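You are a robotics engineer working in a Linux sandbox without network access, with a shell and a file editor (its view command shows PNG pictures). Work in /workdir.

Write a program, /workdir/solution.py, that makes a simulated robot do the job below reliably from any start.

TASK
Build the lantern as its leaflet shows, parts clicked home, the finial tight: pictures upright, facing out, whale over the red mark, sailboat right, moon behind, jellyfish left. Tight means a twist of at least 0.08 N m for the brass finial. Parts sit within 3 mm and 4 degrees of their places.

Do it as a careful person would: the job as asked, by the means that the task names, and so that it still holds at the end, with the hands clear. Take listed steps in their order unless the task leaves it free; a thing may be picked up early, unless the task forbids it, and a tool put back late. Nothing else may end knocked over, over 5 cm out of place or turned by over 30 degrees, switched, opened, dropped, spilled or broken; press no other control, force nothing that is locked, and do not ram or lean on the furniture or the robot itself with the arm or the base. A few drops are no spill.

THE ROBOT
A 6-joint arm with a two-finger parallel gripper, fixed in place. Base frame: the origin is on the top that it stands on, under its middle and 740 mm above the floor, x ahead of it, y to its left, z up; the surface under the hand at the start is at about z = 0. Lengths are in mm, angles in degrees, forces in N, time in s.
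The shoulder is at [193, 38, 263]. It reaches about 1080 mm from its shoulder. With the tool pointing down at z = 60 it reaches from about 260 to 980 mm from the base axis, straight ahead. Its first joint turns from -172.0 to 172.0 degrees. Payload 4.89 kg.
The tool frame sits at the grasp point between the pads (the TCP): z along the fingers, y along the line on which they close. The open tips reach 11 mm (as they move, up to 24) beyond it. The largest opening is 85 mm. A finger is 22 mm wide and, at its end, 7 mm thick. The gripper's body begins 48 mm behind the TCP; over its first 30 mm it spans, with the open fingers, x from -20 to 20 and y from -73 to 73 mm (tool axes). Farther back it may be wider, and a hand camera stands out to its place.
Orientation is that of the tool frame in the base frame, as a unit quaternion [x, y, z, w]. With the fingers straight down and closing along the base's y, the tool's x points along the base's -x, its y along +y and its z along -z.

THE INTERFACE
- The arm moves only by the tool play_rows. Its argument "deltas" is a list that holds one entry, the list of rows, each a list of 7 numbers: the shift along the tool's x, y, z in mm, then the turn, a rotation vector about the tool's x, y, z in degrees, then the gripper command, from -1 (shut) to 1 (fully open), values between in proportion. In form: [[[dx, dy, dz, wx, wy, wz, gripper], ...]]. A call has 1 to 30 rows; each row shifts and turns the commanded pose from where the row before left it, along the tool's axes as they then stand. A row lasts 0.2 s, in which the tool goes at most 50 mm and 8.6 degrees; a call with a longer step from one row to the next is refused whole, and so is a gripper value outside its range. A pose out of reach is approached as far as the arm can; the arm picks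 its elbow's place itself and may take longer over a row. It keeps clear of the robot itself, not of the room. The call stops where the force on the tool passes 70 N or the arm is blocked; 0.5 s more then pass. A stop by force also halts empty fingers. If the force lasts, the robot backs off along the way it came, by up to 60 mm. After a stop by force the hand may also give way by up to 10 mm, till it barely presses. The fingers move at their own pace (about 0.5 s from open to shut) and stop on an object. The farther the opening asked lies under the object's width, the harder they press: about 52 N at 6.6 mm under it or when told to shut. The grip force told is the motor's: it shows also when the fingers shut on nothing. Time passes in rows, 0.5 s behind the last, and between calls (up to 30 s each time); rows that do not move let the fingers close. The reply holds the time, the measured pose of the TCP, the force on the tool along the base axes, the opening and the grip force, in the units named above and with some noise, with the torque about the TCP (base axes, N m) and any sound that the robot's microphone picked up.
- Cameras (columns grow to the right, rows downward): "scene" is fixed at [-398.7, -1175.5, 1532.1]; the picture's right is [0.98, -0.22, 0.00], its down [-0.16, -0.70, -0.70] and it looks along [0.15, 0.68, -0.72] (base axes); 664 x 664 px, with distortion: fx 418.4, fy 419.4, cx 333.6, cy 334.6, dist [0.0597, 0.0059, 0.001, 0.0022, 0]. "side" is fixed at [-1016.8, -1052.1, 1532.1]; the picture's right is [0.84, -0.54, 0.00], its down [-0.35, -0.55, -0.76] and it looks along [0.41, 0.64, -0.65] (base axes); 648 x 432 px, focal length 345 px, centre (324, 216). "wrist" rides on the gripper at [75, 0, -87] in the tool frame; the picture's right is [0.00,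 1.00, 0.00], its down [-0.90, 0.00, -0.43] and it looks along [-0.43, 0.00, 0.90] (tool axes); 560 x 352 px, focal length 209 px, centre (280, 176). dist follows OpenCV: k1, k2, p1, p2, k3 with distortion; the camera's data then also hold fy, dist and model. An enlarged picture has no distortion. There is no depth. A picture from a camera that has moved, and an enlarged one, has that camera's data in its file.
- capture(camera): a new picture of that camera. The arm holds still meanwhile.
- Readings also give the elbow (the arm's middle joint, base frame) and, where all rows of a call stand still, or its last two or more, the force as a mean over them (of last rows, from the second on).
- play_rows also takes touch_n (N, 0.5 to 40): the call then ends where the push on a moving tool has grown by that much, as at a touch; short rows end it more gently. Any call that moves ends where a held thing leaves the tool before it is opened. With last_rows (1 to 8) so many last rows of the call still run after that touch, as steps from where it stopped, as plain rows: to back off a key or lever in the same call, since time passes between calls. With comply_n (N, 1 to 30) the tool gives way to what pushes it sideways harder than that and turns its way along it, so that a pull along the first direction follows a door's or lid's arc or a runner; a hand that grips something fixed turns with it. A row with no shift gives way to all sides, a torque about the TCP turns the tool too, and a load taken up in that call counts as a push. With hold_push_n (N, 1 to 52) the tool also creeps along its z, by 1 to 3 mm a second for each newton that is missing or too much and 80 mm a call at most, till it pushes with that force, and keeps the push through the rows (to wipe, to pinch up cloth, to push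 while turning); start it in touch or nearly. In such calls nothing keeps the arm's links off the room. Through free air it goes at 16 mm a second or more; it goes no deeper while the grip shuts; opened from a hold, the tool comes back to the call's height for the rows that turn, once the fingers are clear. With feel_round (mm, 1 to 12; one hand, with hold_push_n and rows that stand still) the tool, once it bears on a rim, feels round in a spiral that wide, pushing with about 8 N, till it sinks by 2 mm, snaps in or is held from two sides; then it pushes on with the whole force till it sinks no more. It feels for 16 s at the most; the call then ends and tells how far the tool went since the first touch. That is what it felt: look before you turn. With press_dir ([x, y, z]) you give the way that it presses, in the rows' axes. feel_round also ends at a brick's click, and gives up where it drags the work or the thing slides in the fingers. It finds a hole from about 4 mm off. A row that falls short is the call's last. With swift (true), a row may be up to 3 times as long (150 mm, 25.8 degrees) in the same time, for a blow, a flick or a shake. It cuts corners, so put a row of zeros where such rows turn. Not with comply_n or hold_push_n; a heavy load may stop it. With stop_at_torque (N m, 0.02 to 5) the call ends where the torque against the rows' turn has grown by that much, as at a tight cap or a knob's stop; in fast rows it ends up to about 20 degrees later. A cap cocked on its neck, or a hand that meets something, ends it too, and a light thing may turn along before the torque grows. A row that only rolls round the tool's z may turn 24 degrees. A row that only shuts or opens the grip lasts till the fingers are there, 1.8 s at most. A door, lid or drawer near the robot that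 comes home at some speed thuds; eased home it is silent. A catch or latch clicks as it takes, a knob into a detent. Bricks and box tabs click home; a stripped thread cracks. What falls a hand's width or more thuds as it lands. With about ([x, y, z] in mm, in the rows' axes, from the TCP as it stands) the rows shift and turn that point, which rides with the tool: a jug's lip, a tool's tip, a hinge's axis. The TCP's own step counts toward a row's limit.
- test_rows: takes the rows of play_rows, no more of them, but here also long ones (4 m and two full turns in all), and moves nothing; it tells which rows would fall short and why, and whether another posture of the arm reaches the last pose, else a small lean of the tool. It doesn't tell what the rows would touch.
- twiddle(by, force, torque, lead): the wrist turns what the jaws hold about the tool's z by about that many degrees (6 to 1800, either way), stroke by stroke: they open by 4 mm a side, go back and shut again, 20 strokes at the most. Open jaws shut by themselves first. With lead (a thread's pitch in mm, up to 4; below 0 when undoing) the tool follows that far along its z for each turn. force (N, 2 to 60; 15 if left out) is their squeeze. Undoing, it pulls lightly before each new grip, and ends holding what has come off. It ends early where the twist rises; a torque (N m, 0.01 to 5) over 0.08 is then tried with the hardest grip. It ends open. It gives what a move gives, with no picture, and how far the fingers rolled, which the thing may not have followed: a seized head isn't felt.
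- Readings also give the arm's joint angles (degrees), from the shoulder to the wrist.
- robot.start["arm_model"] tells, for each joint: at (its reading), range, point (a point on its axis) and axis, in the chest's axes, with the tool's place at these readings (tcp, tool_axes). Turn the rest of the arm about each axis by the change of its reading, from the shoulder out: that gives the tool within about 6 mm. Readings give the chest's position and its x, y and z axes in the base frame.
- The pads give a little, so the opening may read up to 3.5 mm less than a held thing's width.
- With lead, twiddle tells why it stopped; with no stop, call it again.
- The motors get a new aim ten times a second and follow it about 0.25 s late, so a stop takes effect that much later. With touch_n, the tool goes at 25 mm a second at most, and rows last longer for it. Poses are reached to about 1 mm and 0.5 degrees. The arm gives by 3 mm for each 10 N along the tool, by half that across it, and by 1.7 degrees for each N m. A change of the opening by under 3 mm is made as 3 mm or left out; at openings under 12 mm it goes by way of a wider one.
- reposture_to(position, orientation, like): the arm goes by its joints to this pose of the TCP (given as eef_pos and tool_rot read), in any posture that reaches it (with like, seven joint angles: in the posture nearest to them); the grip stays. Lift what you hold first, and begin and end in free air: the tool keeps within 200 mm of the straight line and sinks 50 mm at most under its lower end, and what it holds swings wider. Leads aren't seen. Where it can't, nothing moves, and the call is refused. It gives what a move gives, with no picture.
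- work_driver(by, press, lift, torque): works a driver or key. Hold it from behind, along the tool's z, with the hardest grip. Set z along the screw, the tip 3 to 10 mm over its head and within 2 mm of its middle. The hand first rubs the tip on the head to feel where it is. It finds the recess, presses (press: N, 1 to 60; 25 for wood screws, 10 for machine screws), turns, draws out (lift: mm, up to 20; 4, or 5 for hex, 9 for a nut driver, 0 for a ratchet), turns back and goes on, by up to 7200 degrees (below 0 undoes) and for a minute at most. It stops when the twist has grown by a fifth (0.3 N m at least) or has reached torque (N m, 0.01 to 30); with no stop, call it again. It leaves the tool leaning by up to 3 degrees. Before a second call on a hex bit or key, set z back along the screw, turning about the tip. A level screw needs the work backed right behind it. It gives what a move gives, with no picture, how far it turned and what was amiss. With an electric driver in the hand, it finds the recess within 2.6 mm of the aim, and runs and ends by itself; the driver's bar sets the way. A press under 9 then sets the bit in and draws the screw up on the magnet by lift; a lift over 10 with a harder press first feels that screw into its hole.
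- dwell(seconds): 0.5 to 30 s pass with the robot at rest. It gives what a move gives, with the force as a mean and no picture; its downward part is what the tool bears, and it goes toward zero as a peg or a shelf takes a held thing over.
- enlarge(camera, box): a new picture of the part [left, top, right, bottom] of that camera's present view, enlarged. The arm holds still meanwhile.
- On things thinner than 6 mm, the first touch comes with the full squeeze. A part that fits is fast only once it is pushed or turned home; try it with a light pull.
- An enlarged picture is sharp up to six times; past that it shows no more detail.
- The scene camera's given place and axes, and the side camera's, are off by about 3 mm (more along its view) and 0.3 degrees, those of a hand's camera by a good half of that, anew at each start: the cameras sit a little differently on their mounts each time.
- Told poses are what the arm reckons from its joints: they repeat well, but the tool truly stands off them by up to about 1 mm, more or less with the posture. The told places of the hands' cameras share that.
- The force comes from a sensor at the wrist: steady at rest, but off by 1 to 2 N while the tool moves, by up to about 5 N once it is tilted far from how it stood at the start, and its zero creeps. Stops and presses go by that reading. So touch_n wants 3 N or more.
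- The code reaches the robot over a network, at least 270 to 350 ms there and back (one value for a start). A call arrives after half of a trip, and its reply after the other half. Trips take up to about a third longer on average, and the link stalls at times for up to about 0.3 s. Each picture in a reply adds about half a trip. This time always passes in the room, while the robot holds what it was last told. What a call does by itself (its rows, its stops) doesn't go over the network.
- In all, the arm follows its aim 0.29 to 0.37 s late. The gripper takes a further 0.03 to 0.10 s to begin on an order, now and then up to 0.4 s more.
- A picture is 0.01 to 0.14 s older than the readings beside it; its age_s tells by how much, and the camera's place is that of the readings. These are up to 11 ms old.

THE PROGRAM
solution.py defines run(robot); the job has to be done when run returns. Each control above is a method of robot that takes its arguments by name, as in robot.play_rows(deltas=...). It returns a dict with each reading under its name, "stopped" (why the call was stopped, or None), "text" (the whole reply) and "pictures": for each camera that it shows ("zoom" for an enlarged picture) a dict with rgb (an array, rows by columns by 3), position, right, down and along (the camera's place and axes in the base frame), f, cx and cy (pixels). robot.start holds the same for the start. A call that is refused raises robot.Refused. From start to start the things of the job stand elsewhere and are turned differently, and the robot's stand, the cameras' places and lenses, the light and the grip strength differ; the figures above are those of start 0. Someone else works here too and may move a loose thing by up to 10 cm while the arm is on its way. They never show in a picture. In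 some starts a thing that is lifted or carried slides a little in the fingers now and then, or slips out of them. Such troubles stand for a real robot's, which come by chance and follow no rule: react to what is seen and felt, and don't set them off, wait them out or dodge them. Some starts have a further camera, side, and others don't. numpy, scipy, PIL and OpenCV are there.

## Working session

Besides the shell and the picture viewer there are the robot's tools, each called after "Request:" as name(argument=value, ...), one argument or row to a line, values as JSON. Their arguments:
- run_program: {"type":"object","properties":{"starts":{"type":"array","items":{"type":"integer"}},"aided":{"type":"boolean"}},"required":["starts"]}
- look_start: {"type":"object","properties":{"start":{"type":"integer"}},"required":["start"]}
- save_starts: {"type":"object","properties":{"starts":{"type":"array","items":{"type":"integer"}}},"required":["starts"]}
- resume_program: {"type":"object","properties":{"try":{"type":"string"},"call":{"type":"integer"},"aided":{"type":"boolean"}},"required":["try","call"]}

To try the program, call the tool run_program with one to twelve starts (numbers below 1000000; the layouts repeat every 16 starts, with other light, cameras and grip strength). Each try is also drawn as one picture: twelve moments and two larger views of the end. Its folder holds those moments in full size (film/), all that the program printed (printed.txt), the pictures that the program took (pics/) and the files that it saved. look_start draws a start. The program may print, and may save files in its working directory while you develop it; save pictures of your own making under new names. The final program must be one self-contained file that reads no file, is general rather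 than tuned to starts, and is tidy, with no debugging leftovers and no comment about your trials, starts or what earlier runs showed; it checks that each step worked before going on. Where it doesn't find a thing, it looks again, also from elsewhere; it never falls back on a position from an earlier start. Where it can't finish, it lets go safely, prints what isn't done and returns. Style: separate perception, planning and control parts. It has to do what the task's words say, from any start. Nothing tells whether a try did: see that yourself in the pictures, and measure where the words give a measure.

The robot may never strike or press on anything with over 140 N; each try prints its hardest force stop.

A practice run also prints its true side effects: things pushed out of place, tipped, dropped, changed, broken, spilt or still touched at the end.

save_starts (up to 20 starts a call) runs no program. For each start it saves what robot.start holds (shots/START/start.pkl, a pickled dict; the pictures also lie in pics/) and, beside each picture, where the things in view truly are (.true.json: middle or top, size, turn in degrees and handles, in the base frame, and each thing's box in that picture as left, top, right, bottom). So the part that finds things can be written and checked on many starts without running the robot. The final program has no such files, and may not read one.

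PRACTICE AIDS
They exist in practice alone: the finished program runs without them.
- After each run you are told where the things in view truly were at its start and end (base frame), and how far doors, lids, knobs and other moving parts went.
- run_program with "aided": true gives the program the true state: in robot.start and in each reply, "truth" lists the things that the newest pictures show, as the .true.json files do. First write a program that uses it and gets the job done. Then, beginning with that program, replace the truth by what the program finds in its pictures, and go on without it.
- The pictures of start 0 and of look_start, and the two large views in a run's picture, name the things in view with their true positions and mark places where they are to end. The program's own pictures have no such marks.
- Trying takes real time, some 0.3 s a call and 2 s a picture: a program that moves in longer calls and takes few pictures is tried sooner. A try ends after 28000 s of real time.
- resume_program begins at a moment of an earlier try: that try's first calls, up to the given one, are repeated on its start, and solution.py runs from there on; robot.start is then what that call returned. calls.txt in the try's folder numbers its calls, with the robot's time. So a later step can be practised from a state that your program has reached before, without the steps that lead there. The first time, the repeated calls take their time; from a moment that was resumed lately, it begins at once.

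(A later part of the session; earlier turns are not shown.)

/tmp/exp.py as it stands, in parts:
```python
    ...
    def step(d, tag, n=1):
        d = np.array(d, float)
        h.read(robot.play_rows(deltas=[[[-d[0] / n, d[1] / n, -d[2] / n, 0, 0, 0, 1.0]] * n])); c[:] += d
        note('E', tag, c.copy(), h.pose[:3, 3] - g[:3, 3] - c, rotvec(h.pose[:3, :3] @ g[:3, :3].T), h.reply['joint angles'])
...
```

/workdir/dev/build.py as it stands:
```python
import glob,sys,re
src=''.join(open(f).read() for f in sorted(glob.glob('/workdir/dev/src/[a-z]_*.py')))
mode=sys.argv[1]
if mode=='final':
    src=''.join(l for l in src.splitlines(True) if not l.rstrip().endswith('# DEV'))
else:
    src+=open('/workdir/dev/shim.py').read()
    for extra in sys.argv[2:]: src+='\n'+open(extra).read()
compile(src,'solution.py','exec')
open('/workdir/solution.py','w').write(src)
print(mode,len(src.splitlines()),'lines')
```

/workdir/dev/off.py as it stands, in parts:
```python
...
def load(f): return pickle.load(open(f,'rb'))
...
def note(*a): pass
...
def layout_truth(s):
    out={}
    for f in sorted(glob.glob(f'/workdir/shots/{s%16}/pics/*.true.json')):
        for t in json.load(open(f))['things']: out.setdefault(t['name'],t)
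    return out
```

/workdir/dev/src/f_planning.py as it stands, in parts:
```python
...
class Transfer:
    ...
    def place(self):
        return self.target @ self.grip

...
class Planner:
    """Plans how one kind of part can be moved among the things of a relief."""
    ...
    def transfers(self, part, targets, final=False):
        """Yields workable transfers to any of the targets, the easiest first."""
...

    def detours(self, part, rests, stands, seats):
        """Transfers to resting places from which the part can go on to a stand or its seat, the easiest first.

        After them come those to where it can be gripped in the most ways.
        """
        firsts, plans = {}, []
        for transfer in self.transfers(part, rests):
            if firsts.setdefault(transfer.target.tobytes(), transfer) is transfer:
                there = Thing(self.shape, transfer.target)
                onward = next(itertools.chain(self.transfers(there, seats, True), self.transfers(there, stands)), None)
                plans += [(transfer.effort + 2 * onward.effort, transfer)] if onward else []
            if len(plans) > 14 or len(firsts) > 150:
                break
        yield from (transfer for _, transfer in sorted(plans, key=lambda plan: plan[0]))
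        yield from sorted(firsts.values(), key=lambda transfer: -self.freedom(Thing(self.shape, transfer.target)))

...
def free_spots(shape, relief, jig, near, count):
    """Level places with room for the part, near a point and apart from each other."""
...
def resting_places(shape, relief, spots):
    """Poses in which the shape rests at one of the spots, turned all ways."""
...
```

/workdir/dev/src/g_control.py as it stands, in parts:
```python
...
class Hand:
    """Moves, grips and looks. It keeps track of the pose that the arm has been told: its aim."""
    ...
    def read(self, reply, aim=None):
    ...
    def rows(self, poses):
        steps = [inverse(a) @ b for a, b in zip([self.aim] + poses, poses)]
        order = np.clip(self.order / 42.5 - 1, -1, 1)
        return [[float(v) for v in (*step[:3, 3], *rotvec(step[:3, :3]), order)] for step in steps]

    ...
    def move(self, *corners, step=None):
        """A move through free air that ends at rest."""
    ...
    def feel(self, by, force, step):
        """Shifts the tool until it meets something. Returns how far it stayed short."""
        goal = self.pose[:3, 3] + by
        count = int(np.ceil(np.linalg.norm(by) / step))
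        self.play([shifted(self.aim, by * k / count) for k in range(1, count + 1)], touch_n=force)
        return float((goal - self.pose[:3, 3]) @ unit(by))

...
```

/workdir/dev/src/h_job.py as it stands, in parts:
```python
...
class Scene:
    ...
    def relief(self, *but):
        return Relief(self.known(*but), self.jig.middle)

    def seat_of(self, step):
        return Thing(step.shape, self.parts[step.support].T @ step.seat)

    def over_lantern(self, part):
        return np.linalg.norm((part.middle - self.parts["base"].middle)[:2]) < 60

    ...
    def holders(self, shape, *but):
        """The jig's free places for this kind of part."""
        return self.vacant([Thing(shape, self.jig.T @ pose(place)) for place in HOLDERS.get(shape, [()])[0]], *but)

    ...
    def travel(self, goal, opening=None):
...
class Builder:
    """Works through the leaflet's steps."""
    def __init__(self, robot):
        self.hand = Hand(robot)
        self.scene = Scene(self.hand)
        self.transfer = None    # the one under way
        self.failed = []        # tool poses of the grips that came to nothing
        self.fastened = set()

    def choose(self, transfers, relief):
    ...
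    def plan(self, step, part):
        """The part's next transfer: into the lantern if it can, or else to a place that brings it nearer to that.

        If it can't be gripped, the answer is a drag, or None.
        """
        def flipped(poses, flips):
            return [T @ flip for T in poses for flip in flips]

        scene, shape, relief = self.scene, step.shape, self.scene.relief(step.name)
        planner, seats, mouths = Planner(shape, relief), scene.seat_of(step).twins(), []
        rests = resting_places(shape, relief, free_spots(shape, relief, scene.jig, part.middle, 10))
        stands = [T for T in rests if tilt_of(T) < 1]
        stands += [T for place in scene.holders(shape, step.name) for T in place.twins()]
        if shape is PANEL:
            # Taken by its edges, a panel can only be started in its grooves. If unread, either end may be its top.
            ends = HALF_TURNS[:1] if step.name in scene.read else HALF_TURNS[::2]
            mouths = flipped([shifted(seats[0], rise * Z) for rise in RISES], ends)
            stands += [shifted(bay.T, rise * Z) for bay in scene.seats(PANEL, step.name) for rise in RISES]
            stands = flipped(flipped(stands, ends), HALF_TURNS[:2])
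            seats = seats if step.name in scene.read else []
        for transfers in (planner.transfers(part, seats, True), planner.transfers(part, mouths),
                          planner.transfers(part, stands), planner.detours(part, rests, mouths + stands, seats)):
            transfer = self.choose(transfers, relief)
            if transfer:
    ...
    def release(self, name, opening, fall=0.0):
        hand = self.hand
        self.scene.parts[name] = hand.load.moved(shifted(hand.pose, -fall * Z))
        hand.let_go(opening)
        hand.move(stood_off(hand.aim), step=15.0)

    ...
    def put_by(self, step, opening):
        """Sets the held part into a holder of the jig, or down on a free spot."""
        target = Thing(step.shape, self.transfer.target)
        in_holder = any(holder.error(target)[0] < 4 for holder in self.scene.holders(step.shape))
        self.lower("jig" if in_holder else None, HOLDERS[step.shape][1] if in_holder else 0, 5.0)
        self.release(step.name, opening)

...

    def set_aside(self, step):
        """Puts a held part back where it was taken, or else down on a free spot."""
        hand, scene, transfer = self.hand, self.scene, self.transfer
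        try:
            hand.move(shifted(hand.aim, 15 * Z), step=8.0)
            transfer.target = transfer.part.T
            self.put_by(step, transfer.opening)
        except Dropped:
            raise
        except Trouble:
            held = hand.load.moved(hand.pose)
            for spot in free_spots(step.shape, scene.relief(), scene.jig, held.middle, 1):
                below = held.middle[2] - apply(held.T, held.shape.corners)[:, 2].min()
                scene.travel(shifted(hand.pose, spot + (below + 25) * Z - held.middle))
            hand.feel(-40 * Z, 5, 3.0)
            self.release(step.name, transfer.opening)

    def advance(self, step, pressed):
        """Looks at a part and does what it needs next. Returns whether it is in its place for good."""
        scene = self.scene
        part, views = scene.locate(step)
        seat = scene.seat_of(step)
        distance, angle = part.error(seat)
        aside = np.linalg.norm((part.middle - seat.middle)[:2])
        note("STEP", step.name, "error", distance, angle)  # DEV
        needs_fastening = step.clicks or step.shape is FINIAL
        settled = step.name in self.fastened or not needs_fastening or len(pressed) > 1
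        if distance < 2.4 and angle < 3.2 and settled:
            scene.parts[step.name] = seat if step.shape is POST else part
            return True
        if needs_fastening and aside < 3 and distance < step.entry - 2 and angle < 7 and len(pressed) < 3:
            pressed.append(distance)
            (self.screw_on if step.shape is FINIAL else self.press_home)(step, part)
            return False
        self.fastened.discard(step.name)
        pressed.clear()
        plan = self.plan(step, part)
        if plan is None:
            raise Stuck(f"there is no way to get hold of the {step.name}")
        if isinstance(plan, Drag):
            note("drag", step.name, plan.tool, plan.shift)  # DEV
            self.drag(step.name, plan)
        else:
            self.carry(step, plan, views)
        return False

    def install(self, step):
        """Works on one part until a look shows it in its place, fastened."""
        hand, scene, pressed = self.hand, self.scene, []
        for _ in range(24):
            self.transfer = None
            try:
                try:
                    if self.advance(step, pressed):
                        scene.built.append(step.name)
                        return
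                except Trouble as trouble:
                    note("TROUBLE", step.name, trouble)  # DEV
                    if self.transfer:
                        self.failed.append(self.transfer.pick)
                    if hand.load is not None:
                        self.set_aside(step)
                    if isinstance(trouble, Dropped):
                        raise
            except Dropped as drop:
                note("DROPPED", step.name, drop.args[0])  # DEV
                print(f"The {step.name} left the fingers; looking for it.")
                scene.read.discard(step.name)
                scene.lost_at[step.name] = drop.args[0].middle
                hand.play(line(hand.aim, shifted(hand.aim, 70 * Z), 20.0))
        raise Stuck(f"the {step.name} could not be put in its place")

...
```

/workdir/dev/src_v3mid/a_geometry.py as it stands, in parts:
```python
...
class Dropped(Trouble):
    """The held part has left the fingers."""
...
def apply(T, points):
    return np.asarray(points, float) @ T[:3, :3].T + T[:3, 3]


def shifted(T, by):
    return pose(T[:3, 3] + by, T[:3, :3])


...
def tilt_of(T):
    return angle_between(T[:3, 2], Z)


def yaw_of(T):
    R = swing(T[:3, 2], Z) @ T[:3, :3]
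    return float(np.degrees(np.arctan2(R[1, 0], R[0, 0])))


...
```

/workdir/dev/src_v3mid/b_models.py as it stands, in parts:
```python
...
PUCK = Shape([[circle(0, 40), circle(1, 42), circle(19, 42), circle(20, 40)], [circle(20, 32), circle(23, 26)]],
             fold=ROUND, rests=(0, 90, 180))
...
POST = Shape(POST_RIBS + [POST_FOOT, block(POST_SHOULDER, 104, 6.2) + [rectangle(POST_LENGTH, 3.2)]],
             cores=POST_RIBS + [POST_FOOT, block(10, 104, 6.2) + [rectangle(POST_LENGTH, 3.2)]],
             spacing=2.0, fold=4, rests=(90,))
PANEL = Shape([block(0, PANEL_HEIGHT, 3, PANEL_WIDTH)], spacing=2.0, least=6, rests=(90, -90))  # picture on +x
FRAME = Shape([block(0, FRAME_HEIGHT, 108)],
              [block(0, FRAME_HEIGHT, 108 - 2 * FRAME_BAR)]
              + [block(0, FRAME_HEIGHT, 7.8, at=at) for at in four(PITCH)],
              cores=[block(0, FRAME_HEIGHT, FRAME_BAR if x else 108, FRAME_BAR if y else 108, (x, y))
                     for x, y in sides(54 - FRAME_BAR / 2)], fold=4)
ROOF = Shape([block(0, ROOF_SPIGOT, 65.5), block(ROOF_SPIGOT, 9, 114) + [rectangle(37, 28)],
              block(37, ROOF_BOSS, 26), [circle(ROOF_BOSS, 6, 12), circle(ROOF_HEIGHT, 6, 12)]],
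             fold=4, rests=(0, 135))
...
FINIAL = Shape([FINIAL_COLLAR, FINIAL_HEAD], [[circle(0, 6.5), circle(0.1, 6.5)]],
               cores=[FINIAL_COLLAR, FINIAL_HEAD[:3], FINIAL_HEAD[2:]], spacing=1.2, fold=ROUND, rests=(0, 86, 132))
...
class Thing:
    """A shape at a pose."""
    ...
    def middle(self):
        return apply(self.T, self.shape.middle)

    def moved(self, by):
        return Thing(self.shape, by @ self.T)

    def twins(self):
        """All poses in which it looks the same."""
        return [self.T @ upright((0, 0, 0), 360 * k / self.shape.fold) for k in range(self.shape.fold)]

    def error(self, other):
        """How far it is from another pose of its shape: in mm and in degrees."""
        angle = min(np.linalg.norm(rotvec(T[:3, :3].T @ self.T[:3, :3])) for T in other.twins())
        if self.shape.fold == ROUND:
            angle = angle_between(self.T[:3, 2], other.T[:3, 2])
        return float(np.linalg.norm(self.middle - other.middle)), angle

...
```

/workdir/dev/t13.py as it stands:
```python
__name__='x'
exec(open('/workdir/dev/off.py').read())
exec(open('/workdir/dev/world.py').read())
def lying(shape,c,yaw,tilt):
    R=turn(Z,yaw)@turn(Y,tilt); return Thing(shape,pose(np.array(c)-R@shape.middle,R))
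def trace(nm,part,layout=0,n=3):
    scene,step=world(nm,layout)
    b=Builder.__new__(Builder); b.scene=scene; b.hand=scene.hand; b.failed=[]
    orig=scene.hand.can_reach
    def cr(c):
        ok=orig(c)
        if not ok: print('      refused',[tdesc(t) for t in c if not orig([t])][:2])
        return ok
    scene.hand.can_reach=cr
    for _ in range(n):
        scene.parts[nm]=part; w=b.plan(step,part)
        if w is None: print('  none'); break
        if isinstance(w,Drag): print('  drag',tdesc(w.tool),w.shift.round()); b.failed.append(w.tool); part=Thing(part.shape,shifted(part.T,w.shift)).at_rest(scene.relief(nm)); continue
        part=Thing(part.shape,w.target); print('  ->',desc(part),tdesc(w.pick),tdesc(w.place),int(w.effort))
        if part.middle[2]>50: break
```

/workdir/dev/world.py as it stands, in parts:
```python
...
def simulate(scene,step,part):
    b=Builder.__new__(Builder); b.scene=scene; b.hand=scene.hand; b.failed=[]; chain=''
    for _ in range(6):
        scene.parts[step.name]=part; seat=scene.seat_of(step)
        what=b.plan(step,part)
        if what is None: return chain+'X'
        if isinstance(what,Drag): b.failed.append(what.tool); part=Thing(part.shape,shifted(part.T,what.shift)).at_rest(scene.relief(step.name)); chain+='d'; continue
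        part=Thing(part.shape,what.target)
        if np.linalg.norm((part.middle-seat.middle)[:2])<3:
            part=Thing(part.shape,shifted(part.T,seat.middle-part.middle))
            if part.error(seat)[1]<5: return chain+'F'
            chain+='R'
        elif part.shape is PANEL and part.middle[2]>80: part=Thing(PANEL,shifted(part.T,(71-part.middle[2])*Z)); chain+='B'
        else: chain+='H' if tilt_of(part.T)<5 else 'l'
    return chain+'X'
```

```bash
cd /workdir/dev; python3 - <<'EOF'
p='src/h_job.py'; s=open(p).read()
old=s[s.index("    def set_aside(self, step):"):s.index("    def advance(self, step, pressed):")]
new='''    def set_aside(self, step):
        """Puts a held part back where it was taken, or else down on a free spot."""
        hand, scene, transfer = self.hand, self.scene, self.transfer
        hand.move(shifted(hand.aim, 15 * Z), step=8.0)
        if not scene.over_lantern(transfer.part):
            transfer.target = transfer.part.T
            try:
                return self.put_by(step, transfer.opening)
            except Trouble:
                if hand.load is None:
                    raise
        held = hand.load.moved(hand.pose)
        for spot in free_spots(step.shape, scene.relief(), scene.jig, held.middle, 1):
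            below = held.middle[2] - apply(held.T, held.shape.corners)[:, 2].min()
            scene.travel(shifted(hand.pose, spot + (below + 25) * Z - held.middle))
        hand.feel(-40 * Z, 5, 3.0)
        return self.release(step.name, transfer.opening)

'''
s=s.replace(old,new)
open(p,'w').write(s)
EOF
export OMP_NUM_THREADS=1 OPENBLAS_NUM_THREADS=1
(timeout 550 python3 t10.py finial 60 > /tmp/o1 2>&1; timeout 200 python3 t10.py "LED puck" 40 >> /tmp/o1 2>&1) &
(timeout 280 python3 t10.py roof 30 > /tmp/o2 2>&1; timeout 280 python3 t10.py "top frame" 30 >> /tmp/o2 2>&1) &
sleep 420; cat /tmp/o1 /tmp/o2
```

```text
finial [ 372.08 -436.02   18.66] yaw -97.38 tilt 132.00 X
finial [ 376.69 -535.77   20.53] yaw -16.35 tilt 86.00 X
finial [ 227.21 -345.36   20.53] yaw 179.07 tilt 86.00 llllllX
finial [ 378.26 -731.04   18.66] yaw -97.55 tilt 132.00 dddllHX
finial [ 314.24 -431.38   20.53] yaw 10.21 tilt 86.00 X
finial [ 336.29 -511.24   20.53] yaw -67.13 tilt 86.00 X
(np.int64(0), 'F') 22
(np.int64(0), 'HF') 4
(np.int64(0), 'dF') 1
(np.int64(86), 'HF') 6
(np.int64(86), 'X') 3
(np.int64(86), 'dlHF') 2
(np.int64(86), 'lHF') 6
(np.int64(86), 'llllllX') 1
(np.int64(132), 'X') 1
(np.int64(132), 'dddllHX') 1
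(np.int64(132), 'dllHdF') 1
(np.int64(132), 'lHF') 8
(np.int64(132), 'lHdF') 1
(np.int64(132), 'llHF') 3
worst time 80.3549063205719
roof [ 166.33 -775.42   33.04] yaw 5.95 tilt 135.00 dlllllX
roof [ 379.22 -310.49   33.75] yaw 0.99 tilt 135.00 X
roof [ 156.6  -274.11   33.04] yaw 21.08 tilt 135.00 llllllX
roof [  96.65 -557.27   24.75] yaw 71.46 tilt 135.00 X
roof [ 154.36 -318.87   33.04] yaw -27.53 tilt 135.00 dlllllX
roof [ 103.54 -757.8    24.75] yaw -47.21 tilt 135.00 ddllllX
roof [ 238.9  -701.87   33.75] yaw -117.46 tilt 135.00 ddddX
roof [  80.1  -353.37   24.75] yaw -53.32 tilt 135.00 dlllllX
roof [ 216.55 -775.63   33.04] yaw 69.85 tilt 135.00 dlllllX
roof [ 152.48 -333.47   33.75] yaw 61.23 tilt 135.00 ddddddX
roof [ 228.12 -627.94   33.75] yaw 82.49 tilt 135.00 X
roof [ 201.08 -728.62   33.75] yaw 153.70 tilt 135.00 llllllX
roof [  88.9  -400.43   24.75] yaw 79.28 tilt 135.00 X
roof [  84.5  -732.95   24.75] yaw 58.03 tilt 135.00 dlllllX
roof [ 239.02 -687.63   33.75] yaw -40.98 tilt 135.00 dddX
roof [  89.05 -596.11   24.75] yaw 0.08 tilt 135.00 dlllllX
roof [  86.89 -462.4    24.75] yaw -51.55 tilt 135.00 dlllllX
roof [  95.84 -640.16   24.75] yaw 23.84 tilt 135.00 dlllllX
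roof [  84.27 -437.77   24.75] yaw 35.04 tilt 135.00 dlllllX
roof [ 202.88 -736.01   33.75] yaw -163.14 tilt 135.00 llllllX
(np.int64(0), 'F') 9
(np.int64(0), 'HF') 1
(np.int64(135), 'X') 4
(np.int64(135), 'dddX') 1
(np.int64(135), 'ddddX') 1
(np.int64(135), 'ddddddX') 1
(np.int64(135), 'ddllllX') 1
(np.int64(135), 'dlllllX') 9
(np.int64(135), 'llllllX') 3
worst time 9.651029825210571
top frame [  89.14 -200.75    4.5 ] yaw 86.35 tilt 0.00 X
(np.int64(0), 'F') 25
(np.int64(0), 'HF') 3
(np.int64(0), 'X') 1
(np.int64(0), 'dHF') 1
worst time 1.0435631275177002
```

```bash
cd /workdir/dev; python3 build.py dev
```

```text
dev 1989 lines
```

Request:
run_program(
  starts=[0,3,5,9],
  aided=true,
)

```text
start 0: the program ran to its end; ended at 1052 s after 455 calls; force stops 0; side effects: none; picture: runs/016_start0/film.png
truly, at the start (base frame, mm): whale panel middle [200.0, -255.0, 53.0], turned -90.0 degrees; sailboat panel middle [310.0, -365.0, 53.0], turned -90.0 degrees; moon panel middle [200.0, -365.0, 53.0], turned -90.0 degrees; jellyfish panel middle [310.0, -255.0, 53.0], turned -90.0 degrees; lantern top frame middle [323.0, -620.0, 24.0], turned -90.0 degrees; led puck middle [178.0, -594.0, 21.0], turned -34.0 degrees; grooved post middle [307.0, -712.0, 63.0], turned -90.0 degrees; grooved post middle [307.0, -758.0, 63.0], turned -90.0 degrees; grooved post middle [353.0, -712.0, 63.0], turned -90.0 degrees; grooved post middle [353.0, -758.0, 63.0], turned -90.0 degrees; lantern roof middle [147.0, -742.0, 40.0], turned -119.0 degrees; brass finial middle [82.0, -512.0, 12.0], turned 79.0 degrees; lantern leaflet middle [524.0, -514.0, 133.0], turned -87.0 degrees; lantern base middle [235.0, -490.0, 18.0], turned -90.0 degrees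; slotted jig plate middle [265.0, -490.0, 12.0], turned -90.0 degrees
truly, at the end (base frame, mm): whale panel middle [194.0, -489.0, 71.0], turned -91.0 degrees; sailboat panel middle [235.0, -531.0, 71.0], turned -1.0 degrees; moon panel middle [276.0, -491.0, 71.0], turned 89.0 degrees; jellyfish panel middle [236.0, -449.0, 71.0], turned 179.0 degrees; lantern top frame middle [235.0, -490.0, 121.0], turned -91.0 degrees; led puck middle [235.0, -490.0, 28.0], turned -35.0 degrees; grooved post middle [195.0, -448.0, 70.0], turned -92.0 degrees; grooved post middle [193.0, -530.0, 70.0], turned -91.0 degrees; grooved post middle [277.0, -450.0, 70.0], turned -91.0 degrees; grooved post middle [275.0, -532.0, 70.0], turned -91.0 degrees; lantern roof middle [235.0, -490.0, 149.0], turned -91.0 degrees; brass finial middle [235.0, -490.0, 181.0], turned 39.0 degrees; lantern base middle [235.0, -490.0, 18.0], turned -91.0 degrees; slotted jig plate middle [265.0, -490.0, 12.0], turned -90.0 degrees; lantern leaflet middle [524.0, -514.0, 133.0], turned -87.0 degrees
The lantern is built.

start 3: the program ran to its end; ended at 1143 s after 502 calls; force stops 0; side effects: none; picture: runs/016_start3/film.png
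truly, at the start (base frame, mm): whale panel middle [200.0, -255.0, 53.0], turned -90.0 degrees; sailboat panel middle [310.0, -365.0, 53.0], turned -90.0 degrees; moon panel middle [200.0, -365.0, 53.0], turned -90.0 degrees; jellyfish panel middle [310.0, -255.0, 53.0], turned -90.0 degrees; lantern top frame middle [323.0, -620.0, 24.0], turned -90.0 degrees; led puck middle [138.0, -487.0, 19.0], turned 164.0 degrees; grooved post middle [307.0, -712.0, 63.0], turned -90.0 degrees; grooved post middle [307.0, -758.0, 63.0], turned -90.0 degrees; grooved post middle [353.0, -712.0, 63.0], turned -90.0 degrees; grooved post middle [353.0, -758.0, 63.0], turned -90.0 degrees; lantern roof middle [140.0, -803.0, 38.0], turned -121.0 degrees; brass finial middle [127.0, -570.0, 11.0], turned 93.0 degrees; lantern leaflet middle [534.0, -531.0, 133.0], turned -99.0 degrees
truly, at the end (base frame, mm): whale panel middle [194.0, -489.0, 71.0], turned -91.0 degrees; sailboat panel middle [234.0, -531.0, 71.0], turned -1.0 degrees; moon panel middle [276.0, -491.0, 71.0], turned 89.0 degrees; jellyfish panel middle [236.0, -449.0, 71.0], turned 179.0 degrees; lantern top frame middle [235.0, -490.0, 121.0], turned -91.0 degrees; led puck middle [235.0, -490.0, 28.0], turned 166.0 degrees; grooved post middle [195.0, -448.0, 70.0], turned -91.0 degrees; grooved post middle [193.0, -530.0, 70.0], turned -92.0 degrees; grooved post middle [277.0, -450.0, 70.0], turned -91.0 degrees; grooved post middle [275.0, -532.0, 70.0], turned -91.0 degrees; lantern roof middle [235.0, -490.0, 149.0], turned -91.0 degrees; brass finial middle [235.0, -490.0, 181.0], turned 81.0 degrees; lantern base middle [235.0, -490.0, 18.0], turned -91.0 degrees; slotted jig plate middle [265.0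, -490.0, 12.0], turned -90.0 degrees; lantern leaflet middle [534.0, -531.0, 133.0], turned -99.0 degrees
The lantern is built.

start 5: the program ran to its end; ended at 1046 s after 552 calls; force stops 0; side effects: none; picture: runs/016_start5/film.png
truly, at the start (base frame, mm): whale panel middle [200.0, -255.0, 53.0], turned -90.0 degrees; sailboat panel middle [310.0, -365.0, 53.0], turned -90.0 degrees; moon panel middle [200.0, -365.0, 53.0], turned -90.0 degrees; jellyfish panel middle [310.0, -255.0, 53.0], turned -90.0 degrees; lantern top frame middle [323.0, -620.0, 24.0], turned -90.0 degrees; led puck middle [139.0, -370.0, 19.0], turned 92.0 degrees; grooved post middle [307.0, -712.0, 63.0], turned -90.0 degrees; grooved post middle [307.0, -758.0, 63.0], turned -90.0 degrees; grooved post middle [353.0, -712.0, 63.0], turned -90.0 degrees; grooved post middle [353.0, -758.0, 63.0], turned -90.0 degrees; lantern roof middle [193.0, -780.0, 40.0], turned -40.0 degrees; brass finial middle [165.0, -588.0, 21.0], turned -105.0 degrees; lantern base middle [235.0, -490.0, 18.0], turned -90.0 degrees; slotted jig plate middle [265.0, -490.0, 12.0], turned -90.0 degrees; lantern leaflet middle [513.0, -439.0, 133.0], turned -87.0 degrees
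truly, at the end (base frame, mm): whale panel middle [200.0, -255.0, 53.0], turned -90.0 degrees; sailboat panel middle [310.0, -365.0, 53.0], turned -90.0 degrees; moon panel middle [200.0, -365.0, 53.0], turned -90.0 degrees; jellyfish panel middle [310.0, -255.0, 53.0], turned -90.0 degrees; lantern top frame middle [323.0, -620.0, 24.0], turned -90.0 degrees; led puck middle [85.0, -320.0, 12.0], turned 94.0 degrees; grooved post middle [307.0, -712.0, 63.0], turned -90.0 degrees; grooved post middle [307.0, -758.0, 63.0], turned -90.0 degrees; grooved post middle [353.0, -712.0, 63.0], turned -90.0 degrees; grooved post middle [353.0, -758.0, 63.0], turned -90.0 degrees; lantern roof middle [193.0, -780.0, 40.0], turned -40.0 degrees; brass finial middle [165.0, -588.0, 21.0], turned -105.0 degrees; lantern base middle [235.0, -490.0, 18.0], turned -90.0 degrees; slotted jig plate middle [265.0, -490.0, 12.0], turned -90.0 degrees
Stopped: the LED puck could not be put in its place.
Not done: LED puck, post 1, post 2, post 3, post 4, whale panel, sailboat panel, moon panel, jellyfish panel, top frame, roof, finial

start 9: the program ran to its end; ended at 1178 s after 522 calls; force stops 0; side effects: none; picture: runs/016_start9/film.png
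truly, at the start (base frame, mm): whale panel middle [200.0, -255.0, 53.0], turned -90.0 degrees; sailboat panel middle [310.0, -365.0, 53.0], turned -90.0 degrees; moon panel middle [200.0, -365.0, 53.0], turned -90.0 degrees; jellyfish panel middle [310.0, -255.0, 53.0], turned -90.0 degrees; lantern top frame middle [323.0, -620.0, 24.0], turned -90.0 degrees; led puck middle [225.0, -605.0, 21.0], turned -90.0 degrees; grooved post middle [307.0, -712.0, 63.0], turned -90.0 degrees; grooved post middle [307.0, -758.0, 63.0], turned -90.0 degrees; grooved post middle [353.0, -712.0, 63.0], turned -90.0 degrees; grooved post middle [353.0, -758.0, 63.0], turned -90.0 degrees; lantern roof middle [140.0, -802.0, 38.0], turned -105.0 degrees; brass finial middle [175.0, -579.0, 21.0], turned -29.0 degrees
truly, at the end (base frame, mm): whale panel middle [194.0, -489.0, 71.0], turned -91.0 degrees; sailboat panel middle [234.0, -531.0, 71.0], turned -1.0 degrees; jellyfish panel middle [236.0, -449.0, 71.0], turned 179.0 degrees; lantern top frame middle [235.0, -490.0, 121.0], turned -91.0 degrees; led puck middle [235.0, -490.0, 28.0], turned -89.0 degrees; grooved post middle [195.0, -448.0, 70.0], turned -91.0 degrees; grooved post middle [193.0, -530.0, 70.0], turned -91.0 degrees; grooved post middle [277.0, -450.0, 70.0], turned -91.0 degrees; grooved post middle [275.0, -532.0, 70.0], turned -91.0 degrees; lantern roof middle [235.0, -490.0, 149.0], turned -91.0 degrees; brass finial middle [235.0, -490.0, 181.0], turned -25.0 degrees; lantern base middle [235.0, -490.0, 18.0], turned -91.0 degrees; slotted jig plate middle [265.0, -490.0, 12.0], turned -90.0 degrees; lantern leaflet middle [511.0, -537.0, 133.0], turned -89.0 degrees
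The sailboat panel left the fingers; looking for it.
The top frame left the fingers; looking for it.
The lantern is built.
```

```bash
cd /workdir/runs; grep -v '^      \.' 016_start5/log.txt | cut -c1-200 | head -60; echo ....; grep -v '^      \.' 016_start9/log.txt | cut -c1-200 | sed -n '/sailboat panel error/,/STEP moon/p' | head -80
```

```text
find base 0.87 [238.8 -489.5 18.1 y0.2 t0.0]
   truth lantern base [235.0, -490.0, 18.0] -90.00 0 # 1
mount (79.09 -0.76 -87.38) (0.05 -0.11 0.06) 0.86
survey roof 0.78 [193.7 -779.3 41.0 y50.2 t0.6]
survey finial 0.61 [166.3 -586.9 15.6 y16.6 t156.2]
survey LED puck 0.74 [139.8 -369.6 19.2 y170.2 t26.5]
examine LED puck 0.68 [139.8 -369.5 18.6 y170.1 t26.0] guess [139.8 -369.6 19.2 y170.2 t26.5]
   truth led puck [139.0, -370.0, 19.0] 92.00 26 # 3
STEP LED puck error 153.85 26.03
carry LED puck [85.1 -319.7 11.5 y180.0 t0.0] tool <90.1 -319.7 25.3 lean18 roll-96>
pick LED puck 0.85 [139.8 -369.4 18.7 y-179.6 t26.0] tool <138.2 -369.5 33.2 lean8 roll-105> 60
   truth led puck [139.0, -370.0, 19.0] 92.00 26 # 4
hold 0.75 [85.9 -319.9 25.4 y179.9 t0.1] (-3.44 -0.03 25.17) prior (-3.30 0.00 25.41) (0.01 -0.02 0.00)
   truth led puck [85.0, -320.0, 26.0] 91.00 0 # 5
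lower (0, 0) (0.14 0.20 2.50)
sink 0.10 stopped in row 6: th
examine LED puck 0.71 [85.6 -319.5 11.7 y174.3 t0.0] guess [85.4 -319.8 11.6 y179.9 t0.0]
   truth led puck [85.0, -320.0, 12.0] 92.00 0 # 6
STEP LED puck error 227.25 0.00
carry LED puck [85.1 -319.7 11.5 y0.0 t0.0] tool <87.7 -322.2 32.5 lean9 roll-58>
pick LED puck 0.88 [85.6 -319.5 11.8 y0.0 t0.0] tool <88.1 -322.0 32.7 lean9 roll-58> 60
   truth led puck [85.0, -320.0, 12.0] 92.00 0 # 7
hold 0.83 [85.0 -320.3 25.9 y0.2 t0.2] (-1.48 -0.05 32.87) prior (-1.54 0.00 32.81) (-0.01 -0.03 -0.00)
   truth led puck [85.0, -321.0, 26.0] 92.00 0 # 8
lower (0, 0) (-0.04 -0.12 3.20)
sink 0.60 stopped in row 7: th
examine LED puck 0.69 [85.5 -320.2 11.6 y-0.9 t0.0] guess [85.1 -320.2 12.1 y0.2 t0.1]
   truth led puck [85.0, -320.0, 12.0] 92.00 0 # 9
STEP LED puck error 226.80 0.00
carry LED puck [85.1 -319.7 11.5 y0.0 t0.0] tool <87.7 -322.2 32.5 lean9 roll-58>
pick LED puck 0.87 [85.4 -320.2 11.8 y-0.0 t0.0] tool <88.0 -322.7 32.7 lean9 roll-58> 60
   truth led puck [85.0, -320.0, 12.0] 92.00 0 # 10
hold 0.86 [85.2 -319.3 25.1 y-0.1 t0.1] (-1.44 -0.06 32.97) prior (-1.52 0.00 32.89) (-0.03 -0.03 -0.00)
   truth led puck [85.0, -320.0, 25.0] 92.00 0 # 11
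lower (0, 0) (-0.30 0.02 3.21)
sink 0.21 stopped in row 8: th
examine LED puck 0.79 [85.1 -319.9 11.5 y11.3 t0.0] guess [85.2 -319.7 11.7 y-0.0 t0.2]
   truth led puck [85.0, -320.0, 12.0] 92.00 0 # 12
STEP LED puck error 227.35 0.00
carry LED puck [85.1 -319.7 11.5 y0.0 t0.0] tool <87.7 -322.2 32.5 lean9 roll-58>
pick LED puck 0.87 [85.2 -319.8 11.5 y-0.0 t0.0] tool <87.6 -322.4 32.5 lean9 roll-58> 60
   truth led puck [85.0, -320.0, 12.0] 92.00 0 # 13
hold 0.79 [85.4 -319.7 25.5 y-0.2 t0.2] (-1.90 -0.03 33.06) prior (-2.04 0.00 33.00) (0.01 -0.03 0.00)
   truth led puck [85.0, -320.0, 26.0] 92.00 0 # 14
lower (0, 0) (-0.09 -0.39 2.95)
sink -0.35 stopped in row 8: th
examine LED puck 0.80 [85.0 -319.8 11.7 y5.5 t0.0] guess [85.0 -319.6 11.2 y-0.2 t0.1]
   truth led puck [85.0, -320.0, 12.0] 92.00 0 # 15
STEP LED puck error 227.45 0.00
carry LED puck [85.1 -319.7 11.5 y0.0 t0.0] tool <87.7 -322.2 32.5 lean9 roll-58>
pick LED puck 0.86 [85.0 -319.8 11.7 y-0.0 t0.0] tool <87.5 -322.3 32.7 lean9 roll-58> 60
   truth led puck [85.0, -320.0, 12.0] 92.00 0 # 16
hold 0.84 [85.5 -320.4 25.7 y0.4 t0.2] (-1.88 -0.03 32.98) prior (-1.93 0.00 32.89) (-0.02 -0.02 -0.00)
   truth led puck [85.0, -321.0, 26.0] 92.00 0 # 17
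lower (0, 0) (-0.16 0.62 2.93)
sink -0.17 stopped in row 8: th
examine LED puck 0.79 [84.7 -320.3 11.6 y-55.0 t0.0] guess [84.7 -319.9 11.3 y0.3 t0.1]
   truth led puck [85.0, -320.0, 12.0] 92.00 0 # 18
STEP LED puck error 227.27 0.00
carry LED puck [85.1 -319.7 11.5 y0.0 t0.0] tool <87.7 -322.2 32.5 lean9 roll-58>
....
STEP sailboat panel error 182.11 90.14
carry sailboat panel [235.1 -530.4 71.1 y-90.0 t0.0] tool <235.1 -530.4 116.1 lean0 roll-86>
pick sailboat panel 0.91 [309.9 -365.2 53.7 y179.9 t0.1] tool <309.8 -365.2 98.8 lean0 roll17> 21
   truth sailboat panel [310.0, -365.0, 53.0] -90.00 0 # 30
TROUBLE sailboat panel <<run_path>.Thing object at 0x7f164fca1df0>
DROPPED sailboat panel [310.1 -365.0 145.3 y-180.0 t0.1]
   truth sailboat panel [311.0, -365.0, 53.0] -90.00 0 # 31
search sailboat panel 0.77 [310.3 -364.5 53.1 y0.2 t0.3] 0.77 [310.3 -364.5 53.1 y0.2 t0.3] 0.69 [156.4 -262.1 35.4 y-164.9 t95.8]
examine sailboat panel 0.86 [310.1 -365.1 53.6 y-0.1 t0.0] guess [310.3 -364.5 53.1 y0.2 t0.3]
   truth sailboat panel [311.0, -365.0, 53.0] -90.00 0 # 32
read 0.69 sailboat
STEP sailboat panel error 182.35 90.11
carry sailboat panel [235.1 -530.4 71.1 y-90.0 t0.0] tool <235.1 -530.4 116.1 lean0 roll94>
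pick sailboat panel 0.64 [310.2 -365.1 53.6 y-179.9 t0.1] tool <310.1 -365.1 98.6 lean0 roll-163> 21
   truth sailboat panel [311.0, -365.0, 53.0] -90.00 0 # 33
hold 0.73 [234.2 -530.2 181.7 y-89.9 t0.1] (-1.17 -0.31 88.66) prior (-0.50 0.00 88.83) (0.02 -0.01 0.09)
   truth sailboat panel [234.0, -530.0, 181.0] 0.00 0 # 34
support base 0.76 [234.7 -489.0 18.1 y0.0 t0.0] by (-0.30 0.43 -0.00)
lower (0, 0) (-0.27 0.35 99.28)
sink 82.18 
sink 1.08 stopped in row 30: t
put sailboat panel 0.89 0
support base 0.58 [235.4 -489.1 18.1 y0.0 t0.0] by (0.69 -0.17 0.00)
examine sailboat panel 0.87 [234.8 -530.2 72.1 y-89.8 t0.7] guess [234.7 -529.5 71.9 y-89.9 t0.1]
   truth sailboat panel [235.0, -530.0, 71.0] 0.00 0 # 35
read 0.14 moon
STEP sailboat panel error 1.26 0.67
examine moon panel 0.82 [199.9 -365.3 53.8 y0.1 t0.0] guess [199.9 -365.3 54.0 y-179.9 t0.3]
   truth moon panel [200.0, -365.0, 53.0] -90.00 0 # 36
read 0.78 moon
STEP moon panel error 146.57 179.93
```

```bash
cd /workdir/dev; python3 - <<'EOF'
p='src/h_job.py'; s=open(p).read()
old=s[s.index("        scene, shape, relief = self.scene, step.shape, self.scene.relief(step.name)\n"):s.index("        if shape is PANEL:\n            # Taken")]
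new='''        scene, shape, relief = self.scene, step.shape, self.scene.relief(step.name)
        planner, seats, mouths = Planner(shape, relief), scene.seat_of(step).twins(), []
        self.visited.append(part)
        rests = [T for T in resting_places(shape, relief, free_spots(shape, relief, scene.jig, part.middle, 10))
                 if all(max(Thing(shape, T).error(old)) > 20 for old in self.visited)]
        stands = planner.stands([T for T in rests if tilt_of(T) < 1], seats)
        stands += [T for place in scene.holders(shape, step.name) for T in place.twins()]
'''
s=s.replace(old,new)
s=s.replace('''        self.fastened = set()
''','''        self.visited = []       # the poses from which the present part was to be taken
        self.fastened = set()
''')
s=s.replace('''        hand, scene, pressed = self.hand, self.scene, []
''','''        hand, scene, pressed = self.hand, self.scene, []
        self.failed, self.visited = [], []
''')
open(p,'w').write(s)
p='src/f_planning.py'; s=open(p).read()
s=s.replace('''    def detours(self, part''','''    def stands(self, places, seats):
        """Those of the places from which the part can go straight into its seat."""
        verdicts = {}
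        for T in places:
            key = (T[:3, 3].round().tobytes(), round(yaw_of(T)) % (360 // self.shape.fold))
            if key not in verdicts:
                verdicts[key] = any(self.transfers(Thing(self.shape, T), seats, True))
            if verdicts[key]:
                yield T

    def detours(self, part''')
open(p,'w').write(s)
p='src/h_job.py'; s=open(p).read()
s=s.replace("stands = planner.stands([T for T in rests if tilt_of(T) < 1], seats)","stands = list(planner.stands([T for T in rests if tilt_of(T) < 1], seats))")
open(p,'w').write(s)
for p in ('world.py','t13.py'):
    s=open(p).read().replace("b.failed=[]","b.failed=[]; b.visited=[]"); open(p,'w').write(s)
EOF
cat > t14.py <<'EOF'
exec(open('/workdir/dev/t13.py').read())
for layout in range(16):
    tr=layout_truth(layout); out=[]
    for nm,key,sh in (('LED puck','led puck',PUCK),('roof','lantern roof',ROOF),('finial','brass finial',FINIAL)):
        t=tr.get(key)
        if not t: out.append('?'); continue
        out.append(f"{nm} {t['centre']} tilt {t['tilt']}")
    print(layout,out)
print(tr['brass finial'])
EOF
python3 t14.py; grep -v '^      \.' ../runs/016_start9/log.txt | cut -c1-200 | sed -n '/STEP top frame/,/STEP roof/p' | head -40
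```

```text
0 ['LED puck [178.0, -594.0, 21.0] tilt 0', 'roof [147.0, -742.0, 40.0] tilt 0', 'finial [82.0, -512.0, 12.0] tilt 0']
1 ['LED puck [225.0, -605.0, 21.0] tilt 0', 'roof [210.0, -722.0, 40.0] tilt 0', 'finial [164.0, -622.0, 21.0] tilt 0']
2 ['LED puck [134.0, -490.0, 17.0] tilt 20', 'roof [133.0, -765.0, 38.0] tilt 12', 'finial [238.0, -602.0, 21.0] tilt 0']
3 ['LED puck [138.0, -487.0, 19.0] tilt 25', 'roof [140.0, -803.0, 38.0] tilt 14', 'finial [127.0, -570.0, 11.0] tilt 85']
4 ['LED puck [149.0, -299.0, 21.0] tilt 0', 'roof [186.0, -787.0, 40.0] tilt 0', 'finial [113.0, -666.0, 9.0] tilt 132']
5 ['LED puck [139.0, -370.0, 19.0] tilt 26', 'roof [193.0, -780.0, 40.0] tilt 0', 'finial [165.0, -588.0, 21.0] tilt 0']
6 ['LED puck [225.0, -605.0, 21.0] tilt 0', 'roof [205.0, -779.0, 40.0] tilt 0', 'finial [97.0, -585.0, 9.0] tilt 132']
7 ['LED puck [137.0, -470.0, 18.0] tilt 22', 'roof [182.0, -803.0, 38.0] tilt 10', 'finial [109.0, -582.0, 9.0] tilt 132']
8 ['LED puck [150.0, -638.0, 21.0] tilt 0', 'roof [207.0, -769.0, 40.0] tilt 0', 'finial [224.0, -669.0, 21.0] tilt 0']
9 ['LED puck [225.0, -605.0, 21.0] tilt 0', 'roof [140.0, -802.0, 38.0] tilt 14', 'finial [175.0, -579.0, 21.0] tilt 0']
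10 ['LED puck [223.0, -591.0, 21.0] tilt 0', 'roof [187.0, -692.0, 40.0] tilt 0', 'finial [167.0, -605.0, 21.0] tilt 0']
11 ['LED puck [229.0, -659.0, 21.0] tilt 0', 'roof [191.0, -796.0, 39.0] tilt 11', 'finial [127.0, -642.0, 11.0] tilt 85']
12 ['LED puck [225.0, -605.0, 21.0] tilt 0', 'roof [164.0, -783.0, 40.0] tilt 0', 'finial [120.0, -659.0, 11.0] tilt 85']
13 ['LED puck [225.0, -605.0, 21.0] tilt 0', 'roof [210.0, -722.0, 40.0] tilt 0', 'finial [165.0, -637.0, 21.0] tilt 0']
14 ['LED puck [225.0, -605.0, 21.0] tilt 0', 'roof [138.0, -780.0, 39.0] tilt 12', 'finial [167.0, -605.0, 21.0] tilt 0']
15 ['LED puck [225.0, -618.0, 21.0] tilt 0', 'roof [130.0, -736.0, 38.0] tilt 11', 'finial [122.0, -573.0, 11.0] tilt 85']
{'name': 'brass finial', 'centre': [122.0, -573.0, 11.0], 'size': [22.0, 22.0, 24.0], 'yaw': 78.0, 'tilt': 85, 'foot_top_z': [-4.0, 26.0], 'box': [478, 422, 485, 428]}
STEP top frame error 184.65 0.14
carry top frame [235.3 -489.5 120.6 y-0.1 t0.0] tool <235.4 -445.9 140.4 lean0 roll-85>
pick top frame 0.83 [323.5 -619.9 24.1 y0.1 t0.1] tool <323.4 -576.3 43.9 lean0 roll-78> 39
   truth lantern top frame [323.0, -620.0, 24.0] -90.00 0 # 45
TROUBLE top frame <<run_path>.Thing object at 0x7f164faf0e90>
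DROPPED top frame [323.3 -620.2 44.3 y0.1 t0.6]
   truth lantern top frame [323.0, -620.0, 24.0] -90.00 0 # 46
search top frame 0.81 [322.7 -620.1 23.7 y0.0 t0.5] 0.81 [322.8 -620.1 23.6 y0.0 t0.6] 0.81 [322.8 -620.1 23.6 y0.0 t0.6]
examine top frame 0.81 [323.5 -620.0 23.7 y0.1 t0.0] guess [322.7 -620.1 23.7 y0.0 t0.5]
   truth lantern top frame [323.0, -620.0, 24.0] -90.00 0 # 47
STEP top frame error 184.87 0.12
carry top frame [235.3 -489.5 120.6 y-0.1 t0.0] tool <235.3 -533.1 140.8 lean0 roll-86>
pick top frame 0.82 [323.5 -619.9 23.8 y0.0 t0.2] tool <323.5 -663.6 43.9 lean0 roll-79> 39
   truth lantern top frame [323.0, -620.0, 24.0] -90.00 0 # 48
hold 0.82 [236.4 -489.8 141.6 y-0.2 t0.2] (-0.33 43.47 24.74) prior (0.10 43.60 25.04) (-0.27 0.14 0.17)
   truth lantern top frame [236.0, -490.0, 141.0] -90.00 0 # 49
support base 0.58 [235.6 -489.4 18.1 y-0.1 t0.0] by (0.27 0.13 -0.00)
lower (0, 0) (-0.36 -0.40 10.40)
sink 0.50 stopped in row 15: t
put top frame 0.50 0
support base 0.41 [235.2 -489.4 18.1 y-0.1 t0.0] by (-0.34 -0.05 0.00)
examine top frame 0.80 [235.0 -490.2 121.3 y-0.0 t0.4] guess [235.4 -490.1 121.1 y-0.2 t0.2]
   truth lantern top frame [235.0, -490.0, 121.0] -90.00 0 # 50
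STEP top frame error 1.09 0.37
examine roof 0.82 [139.6 -803.0 39.1 y165.1 t13.5] guess [139.2 -802.6 38.7 y165.4 t13.9]
   truth lantern roof [140.0, -803.0, 38.0] -105.00 14 # 51
STEP roof error 345.19 20.01
```

```bash
cd /workdir/dev; cat > x_drop.py <<'EOF'
# development only: lets parts fall at a random moment of their carry
_DROP = dict(rng=None, todo={}, left=None)
_CHANCE = {PUCK: 0.6, POST: 0.45, PANEL: 0.55, FRAME: 0.6, ROOF: 0.5, FINIAL: 1.0}
_pick0, _play0, _lower0 = Builder.pick, Hand.play, Builder.lower
def _pick(self, name, transfer, views):
    d = _DROP
    if d['rng'] is None:
        d['rng'] = np.random.default_rng(int(self.hand.lens.rgb.sum()) + SEED)
    _pick0(self, name, transfer, views)
    if name not in d['todo'] and self.scene.over_lantern(Thing(transfer.part.shape, transfer.target)):
        d['todo'][name] = d['rng'].random() < _CHANCE[transfer.part.shape]
        if d['todo'][name]: d['left'] = d['rng'].uniform(0.1, 1.0)
def _play(self, poses, **options):
    d = _DROP
    if d['left'] is None or self.load is None or len(poses) < 6:
        return _play0(self, poses, **options)
    n = max(1, int(d['left'] * (len(poses) - 3))); d['left'] = None
    if n > 26: _play0(self, poses[:n - 20]); poses = poses[n - 20:]; n = 20
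    part = poses[:n + 3]; rows = self.rows(part)
    for r in rows[n:]: r[6] = float(np.clip((self.width + 16) / 42.5 - 1, -1, 1))
    place, self.load = self.load, None
    self.order = min(85, self.width + 16)
    note('INJECTED DROP at', part[n])
    self.read(self.robot.play_rows(deltas=[rows]), part[-1])
    raise Dropped(place.moved(self.pose))
Builder.pick, Hand.play = _pick, _play
SEED = 0
_install0 = Builder.install
def _install(self, step):
    t = self.hand.robot.capture(camera='wrist')['clock']
    _install0(self, step)
    print(step.name, 'injected' if _DROP['todo'].get(step.name) else '', round(self.hand.robot.capture(camera='wrist')['clock'] - t))
EOF
python3 build.py dev x_drop.py
```

```text
dev 2036 lines
```

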